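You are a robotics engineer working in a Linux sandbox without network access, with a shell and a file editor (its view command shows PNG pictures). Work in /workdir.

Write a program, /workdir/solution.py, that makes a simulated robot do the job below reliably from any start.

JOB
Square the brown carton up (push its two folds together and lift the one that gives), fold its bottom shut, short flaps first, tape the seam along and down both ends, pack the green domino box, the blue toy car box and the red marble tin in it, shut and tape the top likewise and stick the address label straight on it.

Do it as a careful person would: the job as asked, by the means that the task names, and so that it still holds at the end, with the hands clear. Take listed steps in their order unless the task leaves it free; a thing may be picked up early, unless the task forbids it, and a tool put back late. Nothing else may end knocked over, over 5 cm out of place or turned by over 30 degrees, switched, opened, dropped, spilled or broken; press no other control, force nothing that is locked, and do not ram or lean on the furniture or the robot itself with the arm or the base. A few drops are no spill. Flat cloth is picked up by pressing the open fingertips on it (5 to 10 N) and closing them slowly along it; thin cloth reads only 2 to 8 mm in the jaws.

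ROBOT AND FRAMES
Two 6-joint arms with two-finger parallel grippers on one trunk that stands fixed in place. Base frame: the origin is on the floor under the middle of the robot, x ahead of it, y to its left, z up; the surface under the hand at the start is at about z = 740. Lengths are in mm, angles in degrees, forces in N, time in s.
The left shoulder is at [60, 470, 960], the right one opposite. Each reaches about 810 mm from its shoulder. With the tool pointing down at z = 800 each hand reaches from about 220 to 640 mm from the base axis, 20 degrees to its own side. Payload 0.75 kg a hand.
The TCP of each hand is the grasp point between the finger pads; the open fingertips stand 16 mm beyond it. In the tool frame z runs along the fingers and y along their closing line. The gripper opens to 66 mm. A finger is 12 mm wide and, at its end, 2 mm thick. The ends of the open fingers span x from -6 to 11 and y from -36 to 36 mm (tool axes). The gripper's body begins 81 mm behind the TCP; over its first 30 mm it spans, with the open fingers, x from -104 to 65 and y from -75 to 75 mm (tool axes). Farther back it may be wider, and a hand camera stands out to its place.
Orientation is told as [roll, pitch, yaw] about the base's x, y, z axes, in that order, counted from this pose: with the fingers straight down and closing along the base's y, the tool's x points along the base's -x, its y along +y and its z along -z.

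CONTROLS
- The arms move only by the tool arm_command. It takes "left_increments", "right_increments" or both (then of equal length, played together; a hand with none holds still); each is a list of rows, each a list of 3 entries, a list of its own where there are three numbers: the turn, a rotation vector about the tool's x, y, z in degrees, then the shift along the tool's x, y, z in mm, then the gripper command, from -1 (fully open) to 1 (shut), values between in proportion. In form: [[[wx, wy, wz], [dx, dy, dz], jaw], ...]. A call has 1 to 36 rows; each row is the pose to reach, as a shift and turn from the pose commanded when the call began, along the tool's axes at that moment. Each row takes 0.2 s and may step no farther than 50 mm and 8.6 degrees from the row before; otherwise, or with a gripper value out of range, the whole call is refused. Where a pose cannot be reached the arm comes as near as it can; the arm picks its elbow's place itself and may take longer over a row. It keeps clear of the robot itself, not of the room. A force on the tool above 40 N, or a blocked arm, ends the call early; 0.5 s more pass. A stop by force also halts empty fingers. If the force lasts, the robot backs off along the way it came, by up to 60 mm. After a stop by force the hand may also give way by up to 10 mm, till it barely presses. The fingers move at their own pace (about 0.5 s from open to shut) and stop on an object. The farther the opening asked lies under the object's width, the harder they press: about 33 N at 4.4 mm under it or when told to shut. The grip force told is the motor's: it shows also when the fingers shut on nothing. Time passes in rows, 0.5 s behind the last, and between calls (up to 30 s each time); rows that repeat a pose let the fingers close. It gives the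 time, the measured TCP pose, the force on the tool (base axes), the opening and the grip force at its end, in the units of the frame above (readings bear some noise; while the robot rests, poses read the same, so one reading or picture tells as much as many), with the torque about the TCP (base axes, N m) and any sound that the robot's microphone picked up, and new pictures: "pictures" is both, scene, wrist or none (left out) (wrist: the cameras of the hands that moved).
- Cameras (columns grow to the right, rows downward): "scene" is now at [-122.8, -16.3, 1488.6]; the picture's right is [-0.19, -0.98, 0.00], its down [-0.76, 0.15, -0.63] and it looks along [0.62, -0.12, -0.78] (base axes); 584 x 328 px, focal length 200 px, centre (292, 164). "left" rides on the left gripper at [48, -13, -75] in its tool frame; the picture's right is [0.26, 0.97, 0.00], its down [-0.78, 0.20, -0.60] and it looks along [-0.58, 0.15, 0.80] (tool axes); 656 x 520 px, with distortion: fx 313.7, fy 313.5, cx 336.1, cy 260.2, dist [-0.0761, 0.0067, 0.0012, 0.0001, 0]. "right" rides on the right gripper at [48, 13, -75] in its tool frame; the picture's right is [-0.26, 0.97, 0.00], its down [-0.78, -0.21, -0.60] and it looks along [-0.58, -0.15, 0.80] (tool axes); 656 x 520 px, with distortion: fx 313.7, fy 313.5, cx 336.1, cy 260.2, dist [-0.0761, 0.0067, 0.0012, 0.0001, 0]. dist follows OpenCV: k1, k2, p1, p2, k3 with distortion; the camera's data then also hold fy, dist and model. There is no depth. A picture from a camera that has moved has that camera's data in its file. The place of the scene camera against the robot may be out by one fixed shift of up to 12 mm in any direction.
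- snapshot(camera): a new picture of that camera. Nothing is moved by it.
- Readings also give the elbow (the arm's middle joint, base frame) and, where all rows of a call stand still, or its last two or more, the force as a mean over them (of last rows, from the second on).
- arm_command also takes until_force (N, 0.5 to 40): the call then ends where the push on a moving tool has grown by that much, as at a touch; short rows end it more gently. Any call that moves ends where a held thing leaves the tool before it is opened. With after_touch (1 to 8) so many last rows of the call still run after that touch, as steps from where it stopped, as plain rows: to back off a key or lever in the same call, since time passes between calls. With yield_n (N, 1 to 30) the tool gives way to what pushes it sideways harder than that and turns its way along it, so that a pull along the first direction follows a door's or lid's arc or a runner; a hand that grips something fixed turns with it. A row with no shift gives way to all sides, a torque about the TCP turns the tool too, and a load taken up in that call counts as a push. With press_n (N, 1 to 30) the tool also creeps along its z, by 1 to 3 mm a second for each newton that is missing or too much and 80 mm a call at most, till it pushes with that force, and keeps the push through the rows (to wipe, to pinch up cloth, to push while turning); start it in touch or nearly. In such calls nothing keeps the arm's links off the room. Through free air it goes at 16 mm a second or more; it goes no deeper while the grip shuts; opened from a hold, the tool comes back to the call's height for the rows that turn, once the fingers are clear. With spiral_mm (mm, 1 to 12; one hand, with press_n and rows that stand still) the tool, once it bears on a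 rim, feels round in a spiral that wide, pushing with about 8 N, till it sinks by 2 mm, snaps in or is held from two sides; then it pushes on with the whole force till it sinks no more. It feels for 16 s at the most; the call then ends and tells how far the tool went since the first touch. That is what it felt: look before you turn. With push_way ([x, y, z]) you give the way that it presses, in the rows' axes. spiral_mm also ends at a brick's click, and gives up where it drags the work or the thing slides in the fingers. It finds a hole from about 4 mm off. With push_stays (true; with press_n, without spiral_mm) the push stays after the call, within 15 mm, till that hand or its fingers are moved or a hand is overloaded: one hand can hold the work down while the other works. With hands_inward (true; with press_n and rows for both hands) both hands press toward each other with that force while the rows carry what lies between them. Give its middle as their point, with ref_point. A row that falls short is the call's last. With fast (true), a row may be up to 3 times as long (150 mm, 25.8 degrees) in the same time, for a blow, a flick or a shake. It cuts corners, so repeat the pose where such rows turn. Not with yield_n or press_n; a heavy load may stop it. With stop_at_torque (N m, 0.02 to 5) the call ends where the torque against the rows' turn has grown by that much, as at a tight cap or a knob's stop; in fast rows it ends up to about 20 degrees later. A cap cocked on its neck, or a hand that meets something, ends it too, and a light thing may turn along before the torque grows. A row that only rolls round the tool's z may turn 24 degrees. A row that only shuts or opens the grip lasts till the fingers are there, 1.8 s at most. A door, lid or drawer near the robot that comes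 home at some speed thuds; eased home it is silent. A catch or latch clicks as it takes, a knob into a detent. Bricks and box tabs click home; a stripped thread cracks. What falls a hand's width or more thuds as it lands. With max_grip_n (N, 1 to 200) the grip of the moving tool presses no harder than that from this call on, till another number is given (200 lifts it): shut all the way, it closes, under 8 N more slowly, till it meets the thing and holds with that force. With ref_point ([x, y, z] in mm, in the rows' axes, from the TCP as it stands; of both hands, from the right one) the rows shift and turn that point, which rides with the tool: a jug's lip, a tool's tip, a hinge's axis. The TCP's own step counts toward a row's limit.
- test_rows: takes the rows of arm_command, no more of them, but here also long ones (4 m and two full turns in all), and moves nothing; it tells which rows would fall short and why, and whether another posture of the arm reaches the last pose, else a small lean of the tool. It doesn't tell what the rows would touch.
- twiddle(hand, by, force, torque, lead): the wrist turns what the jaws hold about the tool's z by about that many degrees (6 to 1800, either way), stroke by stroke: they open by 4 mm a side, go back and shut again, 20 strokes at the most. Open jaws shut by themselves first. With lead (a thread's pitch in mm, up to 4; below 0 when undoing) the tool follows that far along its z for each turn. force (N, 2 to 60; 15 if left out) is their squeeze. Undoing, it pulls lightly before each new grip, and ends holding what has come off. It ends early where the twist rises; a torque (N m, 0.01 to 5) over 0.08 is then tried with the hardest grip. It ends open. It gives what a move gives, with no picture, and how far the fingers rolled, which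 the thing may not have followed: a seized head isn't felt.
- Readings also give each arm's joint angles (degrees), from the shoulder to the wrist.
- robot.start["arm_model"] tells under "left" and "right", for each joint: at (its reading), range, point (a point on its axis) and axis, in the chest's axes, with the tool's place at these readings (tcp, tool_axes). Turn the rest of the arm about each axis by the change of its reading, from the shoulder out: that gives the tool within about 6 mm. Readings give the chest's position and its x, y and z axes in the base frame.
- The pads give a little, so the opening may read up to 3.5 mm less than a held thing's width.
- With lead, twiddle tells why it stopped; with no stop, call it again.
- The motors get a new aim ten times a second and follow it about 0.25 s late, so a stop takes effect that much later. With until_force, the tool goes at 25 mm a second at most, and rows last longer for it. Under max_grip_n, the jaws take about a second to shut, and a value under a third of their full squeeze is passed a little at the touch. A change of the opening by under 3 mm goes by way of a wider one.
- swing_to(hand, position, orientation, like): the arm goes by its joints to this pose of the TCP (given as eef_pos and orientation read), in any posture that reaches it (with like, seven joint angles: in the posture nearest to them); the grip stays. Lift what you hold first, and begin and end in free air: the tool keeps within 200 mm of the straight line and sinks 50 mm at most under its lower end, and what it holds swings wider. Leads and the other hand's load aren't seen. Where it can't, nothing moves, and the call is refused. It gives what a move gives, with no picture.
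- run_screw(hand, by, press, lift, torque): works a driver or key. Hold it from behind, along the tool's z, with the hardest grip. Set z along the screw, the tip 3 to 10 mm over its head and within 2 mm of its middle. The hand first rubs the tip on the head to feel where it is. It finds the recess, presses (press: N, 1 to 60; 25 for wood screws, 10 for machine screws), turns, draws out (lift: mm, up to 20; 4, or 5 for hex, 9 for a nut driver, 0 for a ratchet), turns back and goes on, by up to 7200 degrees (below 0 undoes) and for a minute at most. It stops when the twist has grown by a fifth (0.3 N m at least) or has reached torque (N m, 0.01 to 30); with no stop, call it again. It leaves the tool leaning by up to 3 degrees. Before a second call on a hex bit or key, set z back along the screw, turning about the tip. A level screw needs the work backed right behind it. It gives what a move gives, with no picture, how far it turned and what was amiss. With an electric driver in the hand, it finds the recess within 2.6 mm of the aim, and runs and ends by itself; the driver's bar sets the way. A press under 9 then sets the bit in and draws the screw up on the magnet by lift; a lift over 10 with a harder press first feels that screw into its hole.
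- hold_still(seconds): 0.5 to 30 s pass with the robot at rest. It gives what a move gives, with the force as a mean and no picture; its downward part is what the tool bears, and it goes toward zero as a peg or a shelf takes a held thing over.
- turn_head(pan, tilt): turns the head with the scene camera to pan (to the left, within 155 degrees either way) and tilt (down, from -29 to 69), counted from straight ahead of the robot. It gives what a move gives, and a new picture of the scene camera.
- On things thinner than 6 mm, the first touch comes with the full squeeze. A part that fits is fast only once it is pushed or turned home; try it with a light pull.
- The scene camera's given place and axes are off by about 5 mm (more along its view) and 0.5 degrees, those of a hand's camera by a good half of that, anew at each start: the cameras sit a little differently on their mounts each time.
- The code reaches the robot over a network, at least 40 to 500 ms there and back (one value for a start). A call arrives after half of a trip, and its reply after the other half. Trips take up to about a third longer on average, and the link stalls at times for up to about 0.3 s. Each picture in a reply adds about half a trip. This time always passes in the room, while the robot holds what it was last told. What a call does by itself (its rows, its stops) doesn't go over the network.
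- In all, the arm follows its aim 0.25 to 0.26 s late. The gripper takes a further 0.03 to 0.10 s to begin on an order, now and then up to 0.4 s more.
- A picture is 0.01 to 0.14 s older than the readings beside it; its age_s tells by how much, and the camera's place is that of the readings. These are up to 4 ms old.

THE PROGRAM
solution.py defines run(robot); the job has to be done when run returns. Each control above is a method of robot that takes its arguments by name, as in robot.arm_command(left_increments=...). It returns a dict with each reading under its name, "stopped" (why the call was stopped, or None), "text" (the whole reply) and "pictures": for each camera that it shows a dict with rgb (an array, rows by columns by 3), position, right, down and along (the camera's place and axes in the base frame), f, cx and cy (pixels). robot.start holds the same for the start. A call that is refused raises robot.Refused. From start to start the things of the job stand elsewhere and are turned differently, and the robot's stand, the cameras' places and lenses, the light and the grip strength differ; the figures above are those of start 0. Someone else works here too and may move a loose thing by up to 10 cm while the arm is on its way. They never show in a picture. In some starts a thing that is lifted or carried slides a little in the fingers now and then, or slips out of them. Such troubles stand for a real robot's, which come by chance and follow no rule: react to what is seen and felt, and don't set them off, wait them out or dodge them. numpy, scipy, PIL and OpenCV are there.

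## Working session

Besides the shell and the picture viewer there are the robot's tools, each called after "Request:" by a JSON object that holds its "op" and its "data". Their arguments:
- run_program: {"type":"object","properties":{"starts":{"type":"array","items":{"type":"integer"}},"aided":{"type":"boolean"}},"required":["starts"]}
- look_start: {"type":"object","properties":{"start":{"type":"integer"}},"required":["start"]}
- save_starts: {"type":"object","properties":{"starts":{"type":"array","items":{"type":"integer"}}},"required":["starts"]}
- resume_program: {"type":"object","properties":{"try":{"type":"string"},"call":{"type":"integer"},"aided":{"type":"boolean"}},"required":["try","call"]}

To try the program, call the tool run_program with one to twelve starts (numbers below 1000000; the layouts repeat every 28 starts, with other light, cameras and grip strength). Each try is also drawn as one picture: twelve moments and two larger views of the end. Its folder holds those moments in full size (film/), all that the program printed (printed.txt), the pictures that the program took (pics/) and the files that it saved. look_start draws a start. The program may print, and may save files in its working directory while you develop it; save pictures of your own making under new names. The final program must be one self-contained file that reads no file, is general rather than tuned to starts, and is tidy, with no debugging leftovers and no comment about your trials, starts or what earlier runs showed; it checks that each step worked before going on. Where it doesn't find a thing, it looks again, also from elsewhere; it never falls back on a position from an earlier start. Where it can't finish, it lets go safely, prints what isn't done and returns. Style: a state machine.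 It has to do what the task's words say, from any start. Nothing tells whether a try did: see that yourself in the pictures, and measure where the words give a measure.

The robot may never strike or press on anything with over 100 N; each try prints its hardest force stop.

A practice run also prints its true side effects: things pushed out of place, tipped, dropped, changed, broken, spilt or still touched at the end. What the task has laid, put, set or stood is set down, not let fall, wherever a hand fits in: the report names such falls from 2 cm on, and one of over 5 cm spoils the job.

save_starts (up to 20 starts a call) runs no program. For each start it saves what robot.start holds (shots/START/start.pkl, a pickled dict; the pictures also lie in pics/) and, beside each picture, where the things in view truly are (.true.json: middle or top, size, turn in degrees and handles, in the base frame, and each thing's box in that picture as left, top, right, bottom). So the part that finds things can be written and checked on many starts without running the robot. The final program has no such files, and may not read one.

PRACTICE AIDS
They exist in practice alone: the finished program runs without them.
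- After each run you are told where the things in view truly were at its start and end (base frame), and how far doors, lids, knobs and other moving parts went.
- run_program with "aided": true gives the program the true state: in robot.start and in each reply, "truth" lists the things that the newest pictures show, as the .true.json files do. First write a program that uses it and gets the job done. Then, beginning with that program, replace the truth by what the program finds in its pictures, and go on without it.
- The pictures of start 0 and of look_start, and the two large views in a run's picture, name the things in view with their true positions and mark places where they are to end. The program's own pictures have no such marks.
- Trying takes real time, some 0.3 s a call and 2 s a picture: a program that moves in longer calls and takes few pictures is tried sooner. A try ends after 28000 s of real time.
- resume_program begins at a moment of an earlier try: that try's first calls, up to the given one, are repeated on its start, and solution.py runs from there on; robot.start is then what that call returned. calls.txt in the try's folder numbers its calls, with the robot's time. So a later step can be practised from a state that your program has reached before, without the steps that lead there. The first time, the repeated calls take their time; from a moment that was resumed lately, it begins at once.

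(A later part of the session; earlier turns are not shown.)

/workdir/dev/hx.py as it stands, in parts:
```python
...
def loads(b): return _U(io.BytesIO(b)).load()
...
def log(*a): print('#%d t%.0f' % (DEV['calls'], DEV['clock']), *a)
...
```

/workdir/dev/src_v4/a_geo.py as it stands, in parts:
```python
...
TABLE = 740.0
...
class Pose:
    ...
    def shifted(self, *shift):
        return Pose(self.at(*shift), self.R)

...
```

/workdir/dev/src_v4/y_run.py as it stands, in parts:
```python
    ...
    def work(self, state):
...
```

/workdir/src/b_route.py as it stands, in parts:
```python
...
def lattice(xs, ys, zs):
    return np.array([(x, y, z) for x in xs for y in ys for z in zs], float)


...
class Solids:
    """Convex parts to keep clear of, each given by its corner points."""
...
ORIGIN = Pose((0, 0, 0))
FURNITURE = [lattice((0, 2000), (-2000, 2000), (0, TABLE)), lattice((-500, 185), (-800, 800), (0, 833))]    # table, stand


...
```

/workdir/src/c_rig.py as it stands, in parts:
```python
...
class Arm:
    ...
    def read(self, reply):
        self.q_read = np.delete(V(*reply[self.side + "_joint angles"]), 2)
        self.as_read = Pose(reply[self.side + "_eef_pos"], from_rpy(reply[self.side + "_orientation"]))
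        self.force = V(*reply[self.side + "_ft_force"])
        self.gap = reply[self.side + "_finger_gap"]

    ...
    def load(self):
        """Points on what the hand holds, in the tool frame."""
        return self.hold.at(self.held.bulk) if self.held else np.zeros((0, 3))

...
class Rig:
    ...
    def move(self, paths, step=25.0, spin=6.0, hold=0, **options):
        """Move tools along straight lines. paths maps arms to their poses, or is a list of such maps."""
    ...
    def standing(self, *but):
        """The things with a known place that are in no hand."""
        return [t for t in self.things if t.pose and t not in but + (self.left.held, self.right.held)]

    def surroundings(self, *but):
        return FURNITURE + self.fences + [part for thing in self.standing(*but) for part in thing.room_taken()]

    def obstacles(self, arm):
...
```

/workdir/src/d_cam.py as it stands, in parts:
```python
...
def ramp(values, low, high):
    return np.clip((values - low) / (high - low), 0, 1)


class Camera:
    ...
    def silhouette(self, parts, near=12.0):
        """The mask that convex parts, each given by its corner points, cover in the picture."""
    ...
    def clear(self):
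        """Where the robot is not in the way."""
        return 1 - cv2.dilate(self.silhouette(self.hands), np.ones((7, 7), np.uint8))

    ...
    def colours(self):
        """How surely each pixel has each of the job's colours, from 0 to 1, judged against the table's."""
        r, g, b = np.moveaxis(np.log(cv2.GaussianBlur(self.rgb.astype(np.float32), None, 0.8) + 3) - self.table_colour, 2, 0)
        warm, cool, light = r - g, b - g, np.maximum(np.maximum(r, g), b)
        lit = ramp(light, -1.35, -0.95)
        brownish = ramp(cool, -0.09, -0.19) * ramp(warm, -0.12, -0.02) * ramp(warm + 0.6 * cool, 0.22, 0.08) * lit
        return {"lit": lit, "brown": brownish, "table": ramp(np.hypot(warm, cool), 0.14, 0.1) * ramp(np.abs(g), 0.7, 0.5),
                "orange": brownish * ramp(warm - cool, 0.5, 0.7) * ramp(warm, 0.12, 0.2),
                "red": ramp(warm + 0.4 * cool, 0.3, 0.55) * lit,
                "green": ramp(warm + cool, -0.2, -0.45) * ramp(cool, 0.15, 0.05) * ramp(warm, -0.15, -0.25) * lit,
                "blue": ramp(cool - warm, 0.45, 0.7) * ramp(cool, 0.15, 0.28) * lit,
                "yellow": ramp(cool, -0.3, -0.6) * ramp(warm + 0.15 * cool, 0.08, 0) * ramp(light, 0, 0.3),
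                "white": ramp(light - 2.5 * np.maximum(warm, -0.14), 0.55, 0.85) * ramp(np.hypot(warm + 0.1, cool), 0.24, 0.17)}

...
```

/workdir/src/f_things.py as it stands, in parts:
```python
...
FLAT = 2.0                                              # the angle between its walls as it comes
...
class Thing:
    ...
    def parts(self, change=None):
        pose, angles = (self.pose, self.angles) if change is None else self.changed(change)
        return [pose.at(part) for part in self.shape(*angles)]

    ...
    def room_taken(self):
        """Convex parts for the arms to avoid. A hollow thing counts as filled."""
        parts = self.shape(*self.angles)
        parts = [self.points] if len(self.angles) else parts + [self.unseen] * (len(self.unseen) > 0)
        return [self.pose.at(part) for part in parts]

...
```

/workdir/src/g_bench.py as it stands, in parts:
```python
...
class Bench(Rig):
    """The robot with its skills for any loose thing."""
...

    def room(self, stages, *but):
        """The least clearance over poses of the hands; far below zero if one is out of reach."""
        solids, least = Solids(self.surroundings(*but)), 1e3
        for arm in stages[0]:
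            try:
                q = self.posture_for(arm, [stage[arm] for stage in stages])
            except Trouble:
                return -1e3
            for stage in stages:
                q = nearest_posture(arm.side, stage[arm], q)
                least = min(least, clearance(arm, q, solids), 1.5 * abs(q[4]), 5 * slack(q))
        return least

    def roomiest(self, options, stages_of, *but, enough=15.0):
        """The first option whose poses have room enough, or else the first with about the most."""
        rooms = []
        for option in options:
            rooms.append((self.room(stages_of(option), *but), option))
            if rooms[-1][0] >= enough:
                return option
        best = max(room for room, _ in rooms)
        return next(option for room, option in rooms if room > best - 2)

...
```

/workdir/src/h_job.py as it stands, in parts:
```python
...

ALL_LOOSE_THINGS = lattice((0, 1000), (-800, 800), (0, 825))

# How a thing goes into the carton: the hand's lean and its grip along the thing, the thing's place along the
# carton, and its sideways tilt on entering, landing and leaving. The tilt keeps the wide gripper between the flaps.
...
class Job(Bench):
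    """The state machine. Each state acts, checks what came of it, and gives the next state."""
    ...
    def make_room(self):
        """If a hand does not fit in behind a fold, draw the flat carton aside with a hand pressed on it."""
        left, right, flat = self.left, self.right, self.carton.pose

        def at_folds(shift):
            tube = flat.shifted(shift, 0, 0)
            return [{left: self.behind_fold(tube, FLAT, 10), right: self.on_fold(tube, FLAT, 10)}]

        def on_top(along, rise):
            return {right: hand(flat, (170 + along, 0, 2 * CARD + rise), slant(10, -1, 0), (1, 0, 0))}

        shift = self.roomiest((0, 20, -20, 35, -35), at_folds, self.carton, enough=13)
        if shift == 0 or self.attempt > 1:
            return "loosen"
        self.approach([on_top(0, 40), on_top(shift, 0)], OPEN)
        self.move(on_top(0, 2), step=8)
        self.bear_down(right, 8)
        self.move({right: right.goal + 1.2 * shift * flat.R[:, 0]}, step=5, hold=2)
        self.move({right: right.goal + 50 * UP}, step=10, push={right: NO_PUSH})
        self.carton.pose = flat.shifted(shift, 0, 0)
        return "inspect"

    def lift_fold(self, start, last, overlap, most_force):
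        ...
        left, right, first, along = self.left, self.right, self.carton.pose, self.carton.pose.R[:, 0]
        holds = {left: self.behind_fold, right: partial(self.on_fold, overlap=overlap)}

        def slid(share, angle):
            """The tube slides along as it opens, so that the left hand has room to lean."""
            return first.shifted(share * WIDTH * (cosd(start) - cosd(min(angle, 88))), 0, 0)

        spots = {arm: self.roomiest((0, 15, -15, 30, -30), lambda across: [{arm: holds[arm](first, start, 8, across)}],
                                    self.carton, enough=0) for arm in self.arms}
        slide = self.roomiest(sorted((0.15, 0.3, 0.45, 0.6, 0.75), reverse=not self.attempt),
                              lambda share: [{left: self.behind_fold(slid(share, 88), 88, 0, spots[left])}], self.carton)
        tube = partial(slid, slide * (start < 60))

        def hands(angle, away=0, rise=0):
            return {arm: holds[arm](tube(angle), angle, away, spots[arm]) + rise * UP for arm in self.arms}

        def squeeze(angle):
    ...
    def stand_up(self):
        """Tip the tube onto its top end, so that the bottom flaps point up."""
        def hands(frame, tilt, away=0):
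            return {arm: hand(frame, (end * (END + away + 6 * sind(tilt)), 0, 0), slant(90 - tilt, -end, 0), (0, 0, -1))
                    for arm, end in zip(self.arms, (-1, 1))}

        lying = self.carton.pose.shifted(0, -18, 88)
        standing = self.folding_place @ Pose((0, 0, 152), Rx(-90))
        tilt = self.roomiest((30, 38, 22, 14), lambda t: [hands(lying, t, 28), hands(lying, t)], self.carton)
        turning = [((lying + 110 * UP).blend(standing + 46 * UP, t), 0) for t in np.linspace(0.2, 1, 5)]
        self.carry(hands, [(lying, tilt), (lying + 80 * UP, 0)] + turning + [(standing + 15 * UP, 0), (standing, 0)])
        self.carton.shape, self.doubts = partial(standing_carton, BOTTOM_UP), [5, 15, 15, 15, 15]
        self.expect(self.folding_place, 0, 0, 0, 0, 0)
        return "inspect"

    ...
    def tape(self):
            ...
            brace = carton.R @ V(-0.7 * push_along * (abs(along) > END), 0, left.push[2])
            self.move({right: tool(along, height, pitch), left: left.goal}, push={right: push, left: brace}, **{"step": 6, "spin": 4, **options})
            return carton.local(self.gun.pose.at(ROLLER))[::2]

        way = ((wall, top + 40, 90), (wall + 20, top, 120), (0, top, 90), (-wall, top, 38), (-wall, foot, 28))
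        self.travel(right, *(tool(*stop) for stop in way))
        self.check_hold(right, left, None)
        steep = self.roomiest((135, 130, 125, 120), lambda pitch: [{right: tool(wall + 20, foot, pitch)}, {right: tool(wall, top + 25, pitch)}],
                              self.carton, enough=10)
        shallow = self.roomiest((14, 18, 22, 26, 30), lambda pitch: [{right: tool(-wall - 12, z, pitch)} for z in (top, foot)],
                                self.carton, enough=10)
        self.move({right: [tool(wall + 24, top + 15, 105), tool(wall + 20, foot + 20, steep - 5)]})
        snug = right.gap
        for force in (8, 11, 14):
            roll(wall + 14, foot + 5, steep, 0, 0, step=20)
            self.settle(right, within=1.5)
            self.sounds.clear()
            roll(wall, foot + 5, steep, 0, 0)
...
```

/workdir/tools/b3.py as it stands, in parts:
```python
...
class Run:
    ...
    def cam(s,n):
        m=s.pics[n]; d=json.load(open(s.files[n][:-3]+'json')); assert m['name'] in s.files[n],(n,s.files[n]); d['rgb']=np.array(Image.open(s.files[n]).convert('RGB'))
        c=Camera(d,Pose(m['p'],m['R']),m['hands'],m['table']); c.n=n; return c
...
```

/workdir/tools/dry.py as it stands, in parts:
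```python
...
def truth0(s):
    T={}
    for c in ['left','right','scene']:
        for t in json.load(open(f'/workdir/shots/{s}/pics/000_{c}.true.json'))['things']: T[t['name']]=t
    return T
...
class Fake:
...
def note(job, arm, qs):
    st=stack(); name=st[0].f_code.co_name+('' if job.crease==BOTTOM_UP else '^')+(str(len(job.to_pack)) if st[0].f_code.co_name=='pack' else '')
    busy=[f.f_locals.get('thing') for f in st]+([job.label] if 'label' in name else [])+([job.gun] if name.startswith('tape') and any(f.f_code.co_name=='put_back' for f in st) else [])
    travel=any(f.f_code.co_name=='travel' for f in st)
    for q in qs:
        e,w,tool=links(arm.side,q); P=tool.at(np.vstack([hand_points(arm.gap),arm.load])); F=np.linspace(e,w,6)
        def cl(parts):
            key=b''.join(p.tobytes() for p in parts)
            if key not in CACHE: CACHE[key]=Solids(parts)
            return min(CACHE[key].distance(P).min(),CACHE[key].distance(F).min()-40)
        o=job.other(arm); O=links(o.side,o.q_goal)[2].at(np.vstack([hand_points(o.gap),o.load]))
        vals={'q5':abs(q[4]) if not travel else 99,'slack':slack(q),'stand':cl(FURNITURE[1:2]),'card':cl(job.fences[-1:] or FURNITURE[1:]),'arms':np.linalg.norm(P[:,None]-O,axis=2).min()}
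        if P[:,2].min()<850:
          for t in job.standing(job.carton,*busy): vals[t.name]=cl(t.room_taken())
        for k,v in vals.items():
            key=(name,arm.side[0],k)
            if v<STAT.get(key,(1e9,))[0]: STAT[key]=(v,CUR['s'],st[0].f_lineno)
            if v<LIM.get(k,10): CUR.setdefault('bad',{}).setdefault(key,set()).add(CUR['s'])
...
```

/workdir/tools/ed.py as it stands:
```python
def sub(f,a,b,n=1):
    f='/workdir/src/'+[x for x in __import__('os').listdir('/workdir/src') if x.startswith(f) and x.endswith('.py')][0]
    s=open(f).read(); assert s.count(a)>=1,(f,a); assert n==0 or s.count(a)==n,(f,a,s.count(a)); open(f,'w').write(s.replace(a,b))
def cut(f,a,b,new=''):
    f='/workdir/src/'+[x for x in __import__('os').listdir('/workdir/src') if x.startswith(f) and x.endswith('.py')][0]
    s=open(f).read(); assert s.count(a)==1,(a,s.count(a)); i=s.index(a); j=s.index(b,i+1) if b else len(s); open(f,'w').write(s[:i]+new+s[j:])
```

View /workdir/view/a.png

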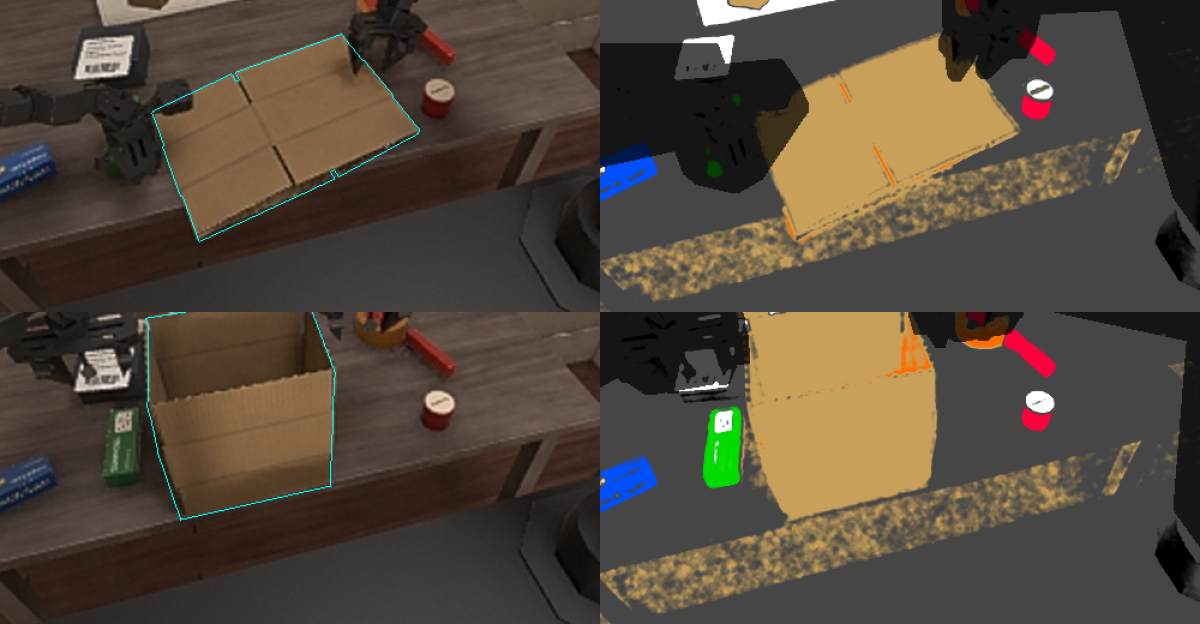

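```bash
cd /workdir && cat > /tmp/a.py <<'E'
exec(open('/workdir/tools/b3.py').read())
EDG=json.load(open('/workdir/tools/edges.json'))
for r in '062/8 066/0 066/1 066/14 067/7 067/25 070/3 080/3 080/14'.split():
    R=Run(r); acc={}
    for f in R.fits:
        t=loads(f['after']) if b'carton' in f['after'] else None
        if not t or t.name!='carton' or f['match'][0]<.6: continue
        for p in f['pics']:
            c=R.cam(p); m=c.silhouette(t.parts())
            rr,g,b=np.moveaxis(np.log(cv2.GaussianBlur(c.rgb.astype(np.float32),None,.8)+3)-c.table_colour,2,0); lit=np.maximum(rr,g)>-1.15
            ins=(cv2.erode(m,np.ones((15,15),np.uint8))*c.clear>0)&lit&(c.colours['brown']>.2)
            fl=c.silhouette([lattice((200,EDG[r.split('/')[1]]-25),(-500,300),(740,740.1))])*(1-cv2.dilate(m,np.ones((25,25),np.uint8)))*c.clear>0
            fl&=lit&(b-g<-.1)&(rr-g>.05)
            v=(rr-g)+.6*(b-g); a=acc.setdefault(R.pics[p]['name'],[[],[]]); a[0]+=v[ins][::7].tolist(); a[1]+=v[fl][::7].tolist()
    print(r,*['%s c%s f%s'%(k[0],np.round(np.percentile(a[0],[50,95,99]),2).tolist(),np.round(np.percentile(a[1],[5,25,50]),2).tolist() if len(a[1])>50 else '-') for k,a in sorted(acc.items())])
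E
timeout 550 python3 /tmp/a.py
```

```text
062/8 l c[-0.06, -0.03, -0.02] f- r c[-0.06, -0.03, -0.02] f- s c[-0.07, -0.05, -0.04] f-
066/0 l c[-0.06, -0.04, -0.03] f- r c[-0.06, -0.03, -0.03] f- s c[-0.06, -0.04, -0.03] f-
066/1 l c[-0.06, -0.03, -0.03] f[0.09, 0.12, 0.13] r c[-0.06, -0.03, -0.02] f[0.11, 0.14, 0.15] s c[-0.06, -0.03, -0.02] f[0.09, 0.12, 0.13]
066/14 l c[-0.06, -0.02, -0.01] f[0.07, 0.1, 0.11] r c[-0.06, -0.03, -0.01] f[0.09, 0.13, 0.14] s c[-0.07, -0.03, -0.02] f[0.1, 0.12, 0.13]
067/7 l c[-0.06, -0.03, -0.02] f[0.07, 0.11, 0.13] r c[-0.06, -0.03, -0.02] f[0.07, 0.09, 0.11] s c[-0.07, -0.04, -0.02] f-
067/25 l c[-0.08, -0.05, -0.05] f- r c[-0.07, -0.05, -0.04] f- s c[-0.07, -0.05, -0.04] f[0.1, 0.12, 0.14]
070/3 l c[-0.06, -0.03, -0.03] f[0.05, 0.08, 0.1] r c[-0.05, -0.03, -0.02] f[0.1, 0.13, 0.15] s c[-0.06, -0.04, -0.03] f[0.08, 0.11, 0.13]
080/3 l c[-0.06, -0.03, -0.02] f[0.06, 0.09, 0.1] r c[-0.06, -0.03, -0.02] f[0.09, 0.12, 0.14] s c[-0.06, -0.04, -0.03] f[0.08, 0.11, 0.13]
080/14 l c[-0.07, -0.04, -0.03] f[0.09, 0.11, 0.12] r c[-0.06, -0.04, -0.03] f[0.1, 0.14, 0.15] s c[-0.09, -0.07, -0.06] f[0.1, 0.12, 0.13]
```

```bash
cd /workdir && python3 - <<'E'
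exec(open('tools/ed.py').read())
sub('d_',"ramp(warm + 0.6 * cool, 0.22, 0.08)","ramp(warm + 0.6 * cool, 0.09, 0.02)")
E
timeout 250 python3 tools/sv.py 062/8 066/0 066/1 066/14 067/7 067/25 080/3; timeout 300 python3 tools/dry.py 14 3 26 13 stop=stand_up | cut -c1-150
```

```text
062/8 car 0.92/1.0 6,0 | tap 0.80/1.0 1,-0 | dom 1.00/0.7 2,-1 | toy 0.99/1.0 3,2 | lab 1.00/1.0 2,-0 | mar 0.90/1.0 1,0 3.9s
066/0 car 0.92/1.0 8,0 | tap 0.82/1.0 7,-0 | dom 1.00/0.8 8,0 | toy 0.95/1.0 6,2 | lab 1.00/1.0 8,-1 | mar 0.89/1.0 8,0 3.6s
066/1 car 0.92/1.0 ?-89 | tap 0.86/1.0 ?11 | dom 1.00/0.9 8,1 | toy 0.98/1.0 8,3 | lab 1.00/1.0 9,1 | mar 0.92/1.0 9,0 3.4s
066/14 car 0.95/1.0 13,0 | tap 0.87/1.0 ?16 | dom 1.00/0.8 11,-0 | toy 0.98/0.9 9,2 | lab 1.00/1.0 8,0 | mar 0.92/1.0 10,-0 1.1s
067/7 car 0.94/1.0 3,0 | tap 0.94/1.0 1,0 | dom 1.00/0.8 1,-0 | toy 1.00/0.9 2,1 | lab 0.99/1.0 1,-0 | mar 0.84/1.0 2,-0 1.9s
067/25 car 0.98/1.0 ?-89 | tap 0.84/1.0 ?11 | dom 1.00/0.8 5,-1 | toy 0.98/0.9 3,-1 | lab 1.00/1.0 5,-1 | mar 0.88/1.0 2,-0 1.1s
080/3 car 0.93/1.0 6,1 | tap 0.79/1.0 ?16 | dom 1.00/0.9 1,1 | toy 0.99/1.0 3,-1 | lab 1.00/1.0 4,1 | mar 0.90/1.0 3,0 3.0s
3 calls 52 rows 383 pics 17 time 157 cpu 3
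26 calls 52 rows 388 pics 17 time 158 cpu 2
14 calls 52 rows 383 pics 17 time 157 cpu 3
13 calls 52 rows 389 pics 17 time 159 cpu 3
loosen l domino box 1@13 1@14 3@26 5@3 (4) | hands = self.lift_fold(FLAT, 40, (7, 9.5, 5, 13, 7)[self.att
square l domino box 1@13 1@14 5@26 8@3 (4) | hands = self.lift_fold(start, 88, 20, 20)
loosen r marble tin 2@13 (1) | hands = self.lift_fold(FLAT, 40, (7, 9.5, 5, 13, 7)[self.att
square r marble tin 5@13 (1) | hands = self.lift_fold(start, 88, 20, 20)
```

```bash
cd /workdir && cat > /tmp/a.py <<'E'
import sys; sys.argv=['x']; __name__='m'
exec(open('/workdir/tools/dry.py').read())
_r=Bench.room
def room(self,*a):
    v=_r(self,*a); print(round(v),end=' '); return v
Bench.room=room
_ro=Bench.roomiest
def roomiest(self,*a,**k):
    v=_ro(self,*a,**k); print('->',v,sys._getframe(1).f_code.co_name); return v
Bench.roomiest=roomiest
Job.stand_up=lambda s:'done'
for s in (14,13):
    CUR.clear(); CUR.update(s=s,T=truth0(s)); r=Fake(s); job=CUR['job']=Job(r); job.work('calibrate')
E
python3 /tmp/a.py
```

```text
-10 -3 -17 -3 -12 -> 20 make_room
-3 -3 -10 -3 -17 -> 0 make_room
-3 -3 -3 -4 -3 -> 0 lift_fold
6 -> 0 lift_fold
4 6 6 -11 -9 -> 0.75 lift_fold
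-3 -3 -3 -4 -3 -> 0 lift_fold
23 -> 0 lift_fold
3 6 6 -11 -11 -> 0.6 lift_fold
-14 -16 -3 -13 -14 -> -20 make_room
-3 -14 -17 -18 -16 -> 0 make_room
-3 -3 -3 -3 -3 -> 0 lift_fold
4 -> 0 lift_fold
6 6 -5 -11 0 -> 0.75 lift_fold
-3 -3 -3 -3 -3 -> 0 lift_fold
6 -> 0 lift_fold
6 6 -3 -11 0 -> 0.75 lift_fold
```

```bash
cd /workdir && grep -n "FURNITURE\|surroundings\|roomiest" src/*.py | cut -c1-190 && python3 - <<'E'
exec(open('tools/ed.py').read())
sub('b_','''FURNITURE = [lattice((0, 2000), (-2000, 2000), (0, TABLE)), lattice((-500, 185), (-800, 800), (0, 833))]    # table, stand
''','''TABLE_TOP, STAND = lattice((0, 2000), (-2000, 2000), (0, TABLE)), lattice((-500, 185), (-800, 800), (0, 833))
''')
sub('c_','''    def surroundings(self, *but):
        return FURNITURE + self.fences + [part for thing in self.standing(*but) for part in thing.room_taken()]
''','''    def surroundings(self, *but, table=True):
        return [TABLE_TOP] * table + [STAND] + self.fences + [part for thing in self.standing(*but) for part in thing.room_taken()]
''')
sub('g_','''    def room(self, stages, *but):
        """The least clearance over poses of the hands; far below zero if one is out of reach."""
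        solids, least = Solids(self.surroundings(*but)), 1e3
''','''    def room(self, stages, solids):
        """The least clearance over poses of the hands; far below zero if one is out of reach."""
        least = 1e3
''')
sub('g_','''    def roomiest(self, options, stages_of, *but, enough=15.0):
        """The first option whose poses have room enough, or else the first with about the most."""
        rooms = []
        for option in options:
            rooms.append((self.room(stages_of(option), *but), option))
''','''    def roomiest(self, options, stages_of, thing, enough=15.0, table=False):
        """The first option whose poses at a thing have room enough, or else the first with about the most."""
        rooms, solids = [], Solids(self.surroundings(thing, table=table))
        for option in options:
            rooms.append((self.room(stages_of(option), solids), option))
''')
sub('h_',"self.carton, enough=0) for arm","self.carton, enough=10) for arm")
sub('h_',"[hands(lying, t, 28), hands(lying, t)], self.carton)","[hands(lying, t, 28), hands(lying, t)], self.carton, table=True)")
sub('h_',"self.carton, enough=10)\n        shallow","self.carton, enough=10, table=True)\n        shallow")
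sub('h_',"self.carton, enough=10)\n        self.move({right: [tool","self.carton, enough=10, table=True)\n        self.move({right: [tool")
E
sed -i 's/FURNITURE\[1:2\]/[STAND]/; s/FURNITURE\[1:\]/[STAND]/' tools/dry.py; grep -n FURNITURE src/*.py;  python3 /tmp/a.py
```

```text
src/b_route.py:48:FURNITURE = [lattice((0, 2000), (-2000, 2000), (0, TABLE)), lattice((-500, 185), (-800, 800), (0, 833))]    # table, stand
src/c_rig.py:230:    def surroundings(self, *but):
src/c_rig.py:231:        return FURNITURE + self.fences + [part for thing in self.standing(*but) for part in thing.room_taken()]
src/c_rig.py:234:        return Solids(self.surroundings() + room_taken(self.other(arm)))
src/g_bench.py:116:        solids, least = Solids(self.surroundings(*but)), 1e3
src/g_bench.py:127:    def roomiest(self, options, stages_of, *but, enough=15.0):
src/g_bench.py:148:            grasp, skew = self.roomiest(options, lambda option: [{arm: tool(*option)}], thing, enough=12)
src/h_job.py:160:        shift = self.roomiest((0, 20, -20, 35, -35), at_folds, self.carton, enough=13)
src/h_job.py:180:        spots = {arm: self.roomiest((0, 15, -15, 30, -30), lambda across: [{arm: holds[arm](first, start, 8, across)}],
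src/h_job.py:182:        slide = self.roomiest(sorted((0.15, 0.3, 0.45, 0.6, 0.75), reverse=not self.attempt),
src/h_job.py:278:        tilt = self.roomiest((30, 38, 22, 14), lambda t: [hands(lying, t, 28), hands(lying, t)], self.carton)
src/h_job.py:473:        steep = self.roomiest((135, 130, 125, 120), lambda pitch: [{right: tool(wall + 20, foot, pitch)}, {right: tool(wall, top + 25, pitch)}],
src/h_job.py:475:        shallow = self.roomiest((14, 18, 22, 26, 30), lambda pitch: [{right: tool(-wall - 12, z, pitch)} for z in (top, foot)],
src/h_job.py:609:        twist = self.roomiest((0, 10, -10, 18, -18, 26, -26, 34, -34),
-10 1 -17 13 -12 -> 35 make_room
13 22 -> 20 make_room
22 -> 0 make_room
22 -> 0 lift_fold
31 -> 0 lift_fold
-1000 -1000 15 12 -8 -> 0.45 lift_fold
26 -> 0 lift_fold
41 -> 0 lift_fold
-1000 -1000 16 -> 0.45 lift_fold
-14 -16 0 -13 -14 -> -20 make_room
0 -14 -17 -18 -16 -> 0 make_room
1 -2 1 1 2 -> 0 lift_fold
4 7 4 9 7 -> 30 lift_fold
17 -> 0.75 lift_fold
1 1 1 1 5 -> -30 lift_fold
6 12 -> 15 lift_fold
17 -> 0.75 lift_fold
```

```bash
cd /workdir && python3 - <<'E'
exec(open('tools/ed.py').read())
cut('h_','''        left, right, flat = self.left, self.right, self.carton.pose
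''','''        def on_top(along, rise):''','''        right, flat, solids = self.right, self.carton.pose, Solids(self.surroundings(self.carton, table=False))

        def room(shift):
            rooms = (max(self.room([{arm: hold(flat.shifted(shift, 0, 0), FLAT, 10, across)}], solids) for across in FOLD_SPOTS)
                     for arm, hold in zip(self.arms, (self.behind_fold, self.on_fold)))
            return min(14, *rooms) - 0.2 * abs(shift)

''')
sub('h_',"        shift = self.roomiest((0, 20, -20, 35, -35), at_folds, self.carton, enough=13)\n","        shift = max((0, 15, -15, 25, -25, 35), key=room)\n")
sub('h_',"self.roomiest((0, 15, -15, 30, -30), lambda across","self.roomiest(FOLD_SPOTS, lambda across")
sub('h_',"(0, 825))\n","(0, 825))\nFOLD_SPOTS = 0, 15, -15, 30, -30    # where along a fold a hand may take it\n")
E
timeout 570 python3 tools/dry.py stop=fold_bottom_ends | cut -c1-150
```

```text
loosen l domino box 1@20 5@6 8@17 (3) | hands = self.lift_fold(FLAT, 40, (7, 9.5, 5, 13, 7)[self.att
square l domino box 1@20 3@27 8@6 (3) | hands = self.lift_fold(start, 88, 20, 20)
square l slack 2@14 2@16 2@26 3@6 (4) | hands = self.lift_fold(start, 88, 20, 20)
loosen r marble tin 8@13 (1) | hands = self.lift_fold(FLAT, 40, (7, 9.5, 5, 13, 7)[self.att
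square r marble tin 10@13 (1) | hands = self.lift_fold(start, 88, 20, 20)
loosen l label 8@19 (1) | hands = self.lift_fold(FLAT, 40, (7, 9.5, 5, 13, 7)[self.att
square l label 8@19 (1) | hands = self.lift_fold(start, 88, 20, 20)
square l q5 10@22 (1) | hands = self.lift_fold(start, 88, 20, 20)
```

```bash
cd /workdir && tools/mk
```

```text
built 03:19:31
```

Request:
{"op": "run_program", "data": {"starts": [25,3,14], "aided": true}}

```text
start 25: the program ran to its end; ended at 1000 s after 434 calls; force stops 0; side effects: none; picture: runs/081_start25/film.png
truly, at the start (base frame, mm): green domino box middle [492.0, 203.0, 758.0], turned 16.0 degrees; brown carton inside top [460.0, -45.0, 828.0], turned -90.0 degrees; blue toy car box middle [572.0, 318.0, 760.0], turned 139.0 degrees; red marble tin middle [410.0, -420.0, 766.0], turned -90.0 degrees; address label middle [623.0, 190.0, 815.0], turned -90.0 degrees; brown carton back bottom flap middle [411.0, -215.0, 752.0], turned to 0.0 degrees (shut 90.0, open 0.0); brown carton front bottom flap middle [411.0, -45.0, 742.0], turned to 0.0 degrees (shut 90.0, open 0.0); brown carton left bottom flap middle [415.0, -10.0, 749.0], turned to 0.0 degrees (shut 90.0, open 0.0); brown carton back wall middle [505.0, -215.0, 752.0], turned to 178.0 degrees (shut 90.0, open 0.0); brown carton left wall middle [505.0, -10.0, 749.0], turned to 2.0 degrees (shut 90.0, open 0.0); brown carton back top flap middle [599.0, -215.0, 752.0], turned to 0.0 degrees (shut 90.0, open 0.0); brown carton front top flap middle [599.0, -45.0, 742.0], turned to 0.0 degrees (shut 90.0, open 0.0); brown carton left top flap middle [595.0, -10.0, 749.0], turned to 0.0 degrees (shut 90.0, open 0.0)
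truly, at the end (base frame, mm): brown carton middle [319.0, -171.0, 792.0], turned 140.0 degrees; green domino box middle [324.0, -119.0, 765.0], turned -38.0 degrees; blue toy car box middle [379.0, -91.0, 767.0], turned -36.0 degrees; red marble tin middle [345.0, -10.0, 773.0], turned -106.0 degrees; address label middle [630.0, 197.0, 815.0], turned -92.0 degrees; brown carton back wall middle [432.0, -39.0, 792.0], turned to 89.4 degrees (shut 90.0, open 0.0); brown carton back top flap middle [431.0, -40.0, 886.0], turned to 1.5 degrees (shut 90.0, open 0.0); brown carton back bottom flap middle [404.0, -72.0, 742.0], turned to 90.0 degrees (shut 90.0, open 0.0); brown carton left top flap middle [436.0, -155.0, 841.0], turned to 87.0 degrees (shut 90.0, open 0.0); brown carton right top flap middle [315.0, -55.0, 841.0], turned to 88.0 degrees (shut 90.0, open 0.0); brown carton left bottom flap middle [436.0, -155.0, 745.0], turned to 89.7 degrees (shut 90.0, open 0.0); brown carton right wall middle [282.0, -27.0, 792.0], turned to 90.6 degrees (shut 90.0, open 0.0); brown carton left wall middle [469.0, -183.0, 792.0], turned to 90.6 degrees (shut 90.0, open 0.0); brown carton front top flap middle [341.0, -144.0, 869.0], turned to 52.7 degrees (shut 90.0, open 0.0); brown carton front bottom flap middle [347.0, -138.0, 742.0], turned to 90.0 degrees (shut 90.0, open 0.0); label feeder middle [656.0, 190.0, 777.0], turned -90.0 degrees
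truly, parts that move: brown carton back bottom flap turns from 90 (shut) to 0 (open) degrees: 0 at the start, 0 to 90.4 on the way, 90 at the end; brown carton front bottom flap turns from 90 (shut) to 0 (open) degrees: 0 at the start, 0 to 90.5 on the way, 90 at the end; brown carton left bottom flap turns from 90 (shut) to 0 (open) degrees: 0 at the start, 0 to 153.5 on the way, 89.7 at the end; brown carton back wall turns from 90 (shut) to 0 (open) degrees: 178 at the start, 45 to 178 on the way, 89.4 at the end; brown carton left wall turns from 90 (shut) to 0 (open) degrees: 2 at the start, 2 to 135 on the way, 90.6 at the end; brown carton back top flap turns from 90 (shut) to 0 (open) degrees: 0 at the start, -3.3 to 2 on the way, 1.5 at the end; brown carton front top flap turns from 90 (shut) to 0 (open) degrees: 0 at the start, -0.3 to 90.3 on the way, 52.7 at the end; brown carton left top flap turns from 90 (shut) to 0 (open) degrees: 0 at the start, 0 to 155.3 on the way, 87 at the end

start 3: the program ran to its end; ended at 1303 s after 573 calls; force stops 0; side effects: none; picture: runs/081_start3/film.png
truly, at the start (base frame, mm): brown carton middle [428.0, -24.0, 742.0], turned -80.0 degrees; green domino box middle [480.0, 151.0, 758.0], turned -5.0 degrees; brown carton inside top [384.0, -32.0, 828.0], turned -80.0 degrees; blue toy car box middle [446.0, 323.0, 760.0], turned 109.0 degrees; red marble tin middle [402.0, -407.0, 766.0], turned -79.0 degrees; address label middle [624.0, 171.0, 815.0], turned -98.0 degrees; brown carton back bottom flap middle [365.0, -208.0, 752.0], turned to 0.0 degrees (shut 90.0, open 0.0); brown carton left bottom flap middle [333.0, -5.0, 749.0], turned to 0.0 degrees (shut 90.0, open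 0.0); brown carton back wall middle [457.0, -192.0, 752.0], turned to 178.0 degrees (shut 90.0, open 0.0); brown carton front bottom flap middle [335.0, -40.0, 742.0], turned to 0.0 degrees (shut 90.0, open 0.0); brown carton left wall middle [422.0, 10.0, 749.0], turned to 2.0 degrees (shut 90.0, open 0.0); brown carton left top flap middle [510.0, 26.0, 749.0], turned to 0.0 degrees (shut 90.0, open 0.0); brown carton back top flap middle [550.0, -175.0, 752.0], turned to 0.0 degrees (shut 90.0, open 0.0); brown carton front top flap middle [520.0, -8.0, 742.0], turned to 0.0 degrees (shut 90.0, open 0.0); label feeder middle [656.0, 167.0, 777.0], turned -98.0 degrees
truly, at the end (base frame, mm): brown carton middle [366.0, -124.0, 792.0], turned 143.0 degrees; address label middle [413.0, -53.0, 845.0], turned -127.0 degrees; red tape gun middle [591.0, -522.0, 769.0], turned -21.0 degrees; brown carton left top flap middle [478.0, -102.0, 838.0], turned to 90.9 degrees (shut 90.0, open 0.0); brown carton left wall middle [514.0, -127.0, 792.0], turned to 88.5 degrees (shut 90.0, open 0.0); brown carton front top flap middle [392.0, -89.0, 843.0], turned to 90.2 degrees (shut 90.0, open 0.0)
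truly, parts that move: brown carton back bottom flap turns from 90 (shut) to 0 (open) degrees: 0 at the start, 0 to 90.6 on the way, 90 at the end; brown carton left bottom flap turns from 90 (shut) to 0 (open) degrees: 0 at the start, 0 to 157.2 on the way, 89.8 at the end; brown carton back wall turns from 90 (shut) to 0 (open) degrees: 178 at the start, 45 to 178 on the way, 91.5 at the end; brown carton front bottom flap turns from 90 (shut) to 0 (open) degrees: 0 at the start, 0 to 90.6 on the way, 90.2 at the end; brown carton left wall turns from 90 (shut) to 0 (open) degrees: 2 at the start, 2 to 135 on the way, 88.5 at the end; brown carton left top flap turns from 90 (shut) to 0 (open) degrees: 0 at the start, 0 to 162.6 on the way, 90.9 at the end; brown carton back top flap turns from 90 (shut) to 0 (open) degrees: 0 at the start, -3.9 to 90.3 on the way, 90.1 at the end; brown carton front top flap turns from 90 (shut) to 0 (open) degrees: 0 at the start, -0.2 to 90.3 on the way, 90.2 at the end

start 14: the program ran to its end; ended at 527 s after 222 calls; force stops 1, the hardest at 40 N; side effects: pc gun is still touched; picture: runs/081_start14/film.png
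truly, at the start (base frame, mm): brown carton middle [490.0, -50.0, 742.0], turned -94.0 degrees; green domino box middle [483.0, 123.0, 758.0], turned -5.0 degrees; brown carton inside top [445.0, -47.0, 828.0], turned -94.0 degrees; blue toy car box middle [452.0, 300.0, 760.0], turned 124.0 degrees; red marble tin middle [332.0, -470.0, 766.0], turned 20.0 degrees; address label middle [622.0, 224.0, 815.0], turned -73.0 degrees; brown carton back bottom flap middle [384.0, -212.0, 752.0], turned to 0.0 degrees (shut 90.0, open 0.0); brown carton front bottom flap middle [396.0, -43.0, 742.0], turned to 0.0 degrees (shut 90.0, open 0.0); brown carton left bottom flap middle [403.0, -8.0, 749.0], turned to 0.0 degrees (shut 90.0, open 0.0); brown carton back wall middle [478.0, -219.0, 752.0], turned to 178.0 degrees (shut 90.0, open 0.0); brown carton left wall middle [492.0, -15.0, 749.0], turned to 2.0 degrees (shut 90.0, open 0.0); brown carton back top flap middle [571.0, -226.0, 752.0], turned to 0.0 degrees (shut 90.0, open 0.0); brown carton front top flap middle [583.0, -57.0, 742.0], turned to 0.0 degrees (shut 90.0, open 0.0); brown carton left top flap middle [582.0, -21.0, 749.0], turned to 0.0 degrees (shut 90.0, open 0.0); label feeder middle [653.0, 234.0, 777.0], turned -73.0 degrees
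truly, at the end (base frame, mm): brown carton middle [354.0, -114.0, 876.0], turned -43.0 degrees; green domino box middle [485.0, 112.0, 758.0], turned -6.0 degrees; brown carton inside top [413.0, -51.0, 921.0], turned -43.0 degrees; blue toy car box middle [452.0, 300.0, 760.0], turned 124.0 degrees; red marble tin middle [332.0, -470.0, 766.0], turned 20.0 degrees; address label middle [622.0, 224.0, 815.0], turned -73.0 degrees; red tape gun middle [139.0, 125.0, 1028.0], turned -48.0 degrees; brown carton back bottom flap middle [445.0, -20.0, 927.0], turned to 90.5 degrees (shut 90.0, open 0.0); brown carton left bottom flap middle [356.0, 2.0, 921.0], turned to 93.1 degrees (shut 90.0, open 0.0); brown carton back wall middle [474.0, 12.0, 876.0], turned to 90.9 degrees (shut 90.0, open 0.0); brown carton front bottom flap middle [384.0, -83.0, 927.0], turned to 90.4 degrees (shut 90.0, open 0.0); brown carton right bottom flap middle [472.0, -104.0, 919.0], turned to 95.2 degrees (shut 90.0, open 0.0); brown carton left wall middle [324.0, 31.0, 876.0], turned to 89.1 degrees (shut 90.0, open 0.0); brown carton right wall middle [504.0, -134.0, 876.0], turned to 89.1 degrees (shut 90.0, open 0.0); brown carton left top flap middle [324.0, 31.0, 787.0], turned to 0.0 degrees (shut 90.0, open 0.0); brown carton front top flap middle [355.0, -114.0, 783.0], turned to 1.5 degrees (shut 90.0, open 0.0)
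truly, parts that move: brown carton back bottom flap turns from 90 (shut) to 0 (open) degrees: 0 at the start, 0 to 90.6 on the way, 90.5 at the end; brown carton front bottom flap turns from 90 (shut) to 0 (open) degrees: 0 at the start, 0 to 90.7 on the way, 90.4 at the end; brown carton left bottom flap turns from 90 (shut) to 0 (open) degrees: 0 at the start, 0 to 148.3 on the way, 93.1 at the end; brown carton back wall turns from 90 (shut) to 0 (open) degrees: 178 at the start, 45 to 178 on the way, 90.9 at the end; brown carton left wall turns from 90 (shut) to 0 (open) degrees: 2 at the start, 2 to 135 on the way, 89.1 at the end; brown carton back top flap turns from 90 (shut) to 0 (open) degrees: 0 at the start, -4.4 to 2.2 on the way, -3.1 at the end; brown carton front top flap turns from 90 (shut) to 0 (open) degrees: 0 at the start, -0.5 to 7.4 on the way, 1.5 at the end; brown carton left top flap turns from 90 (shut) to 0 (open) degrees: 0 at the start, 0 to 0 on the way, 0 at the end
```

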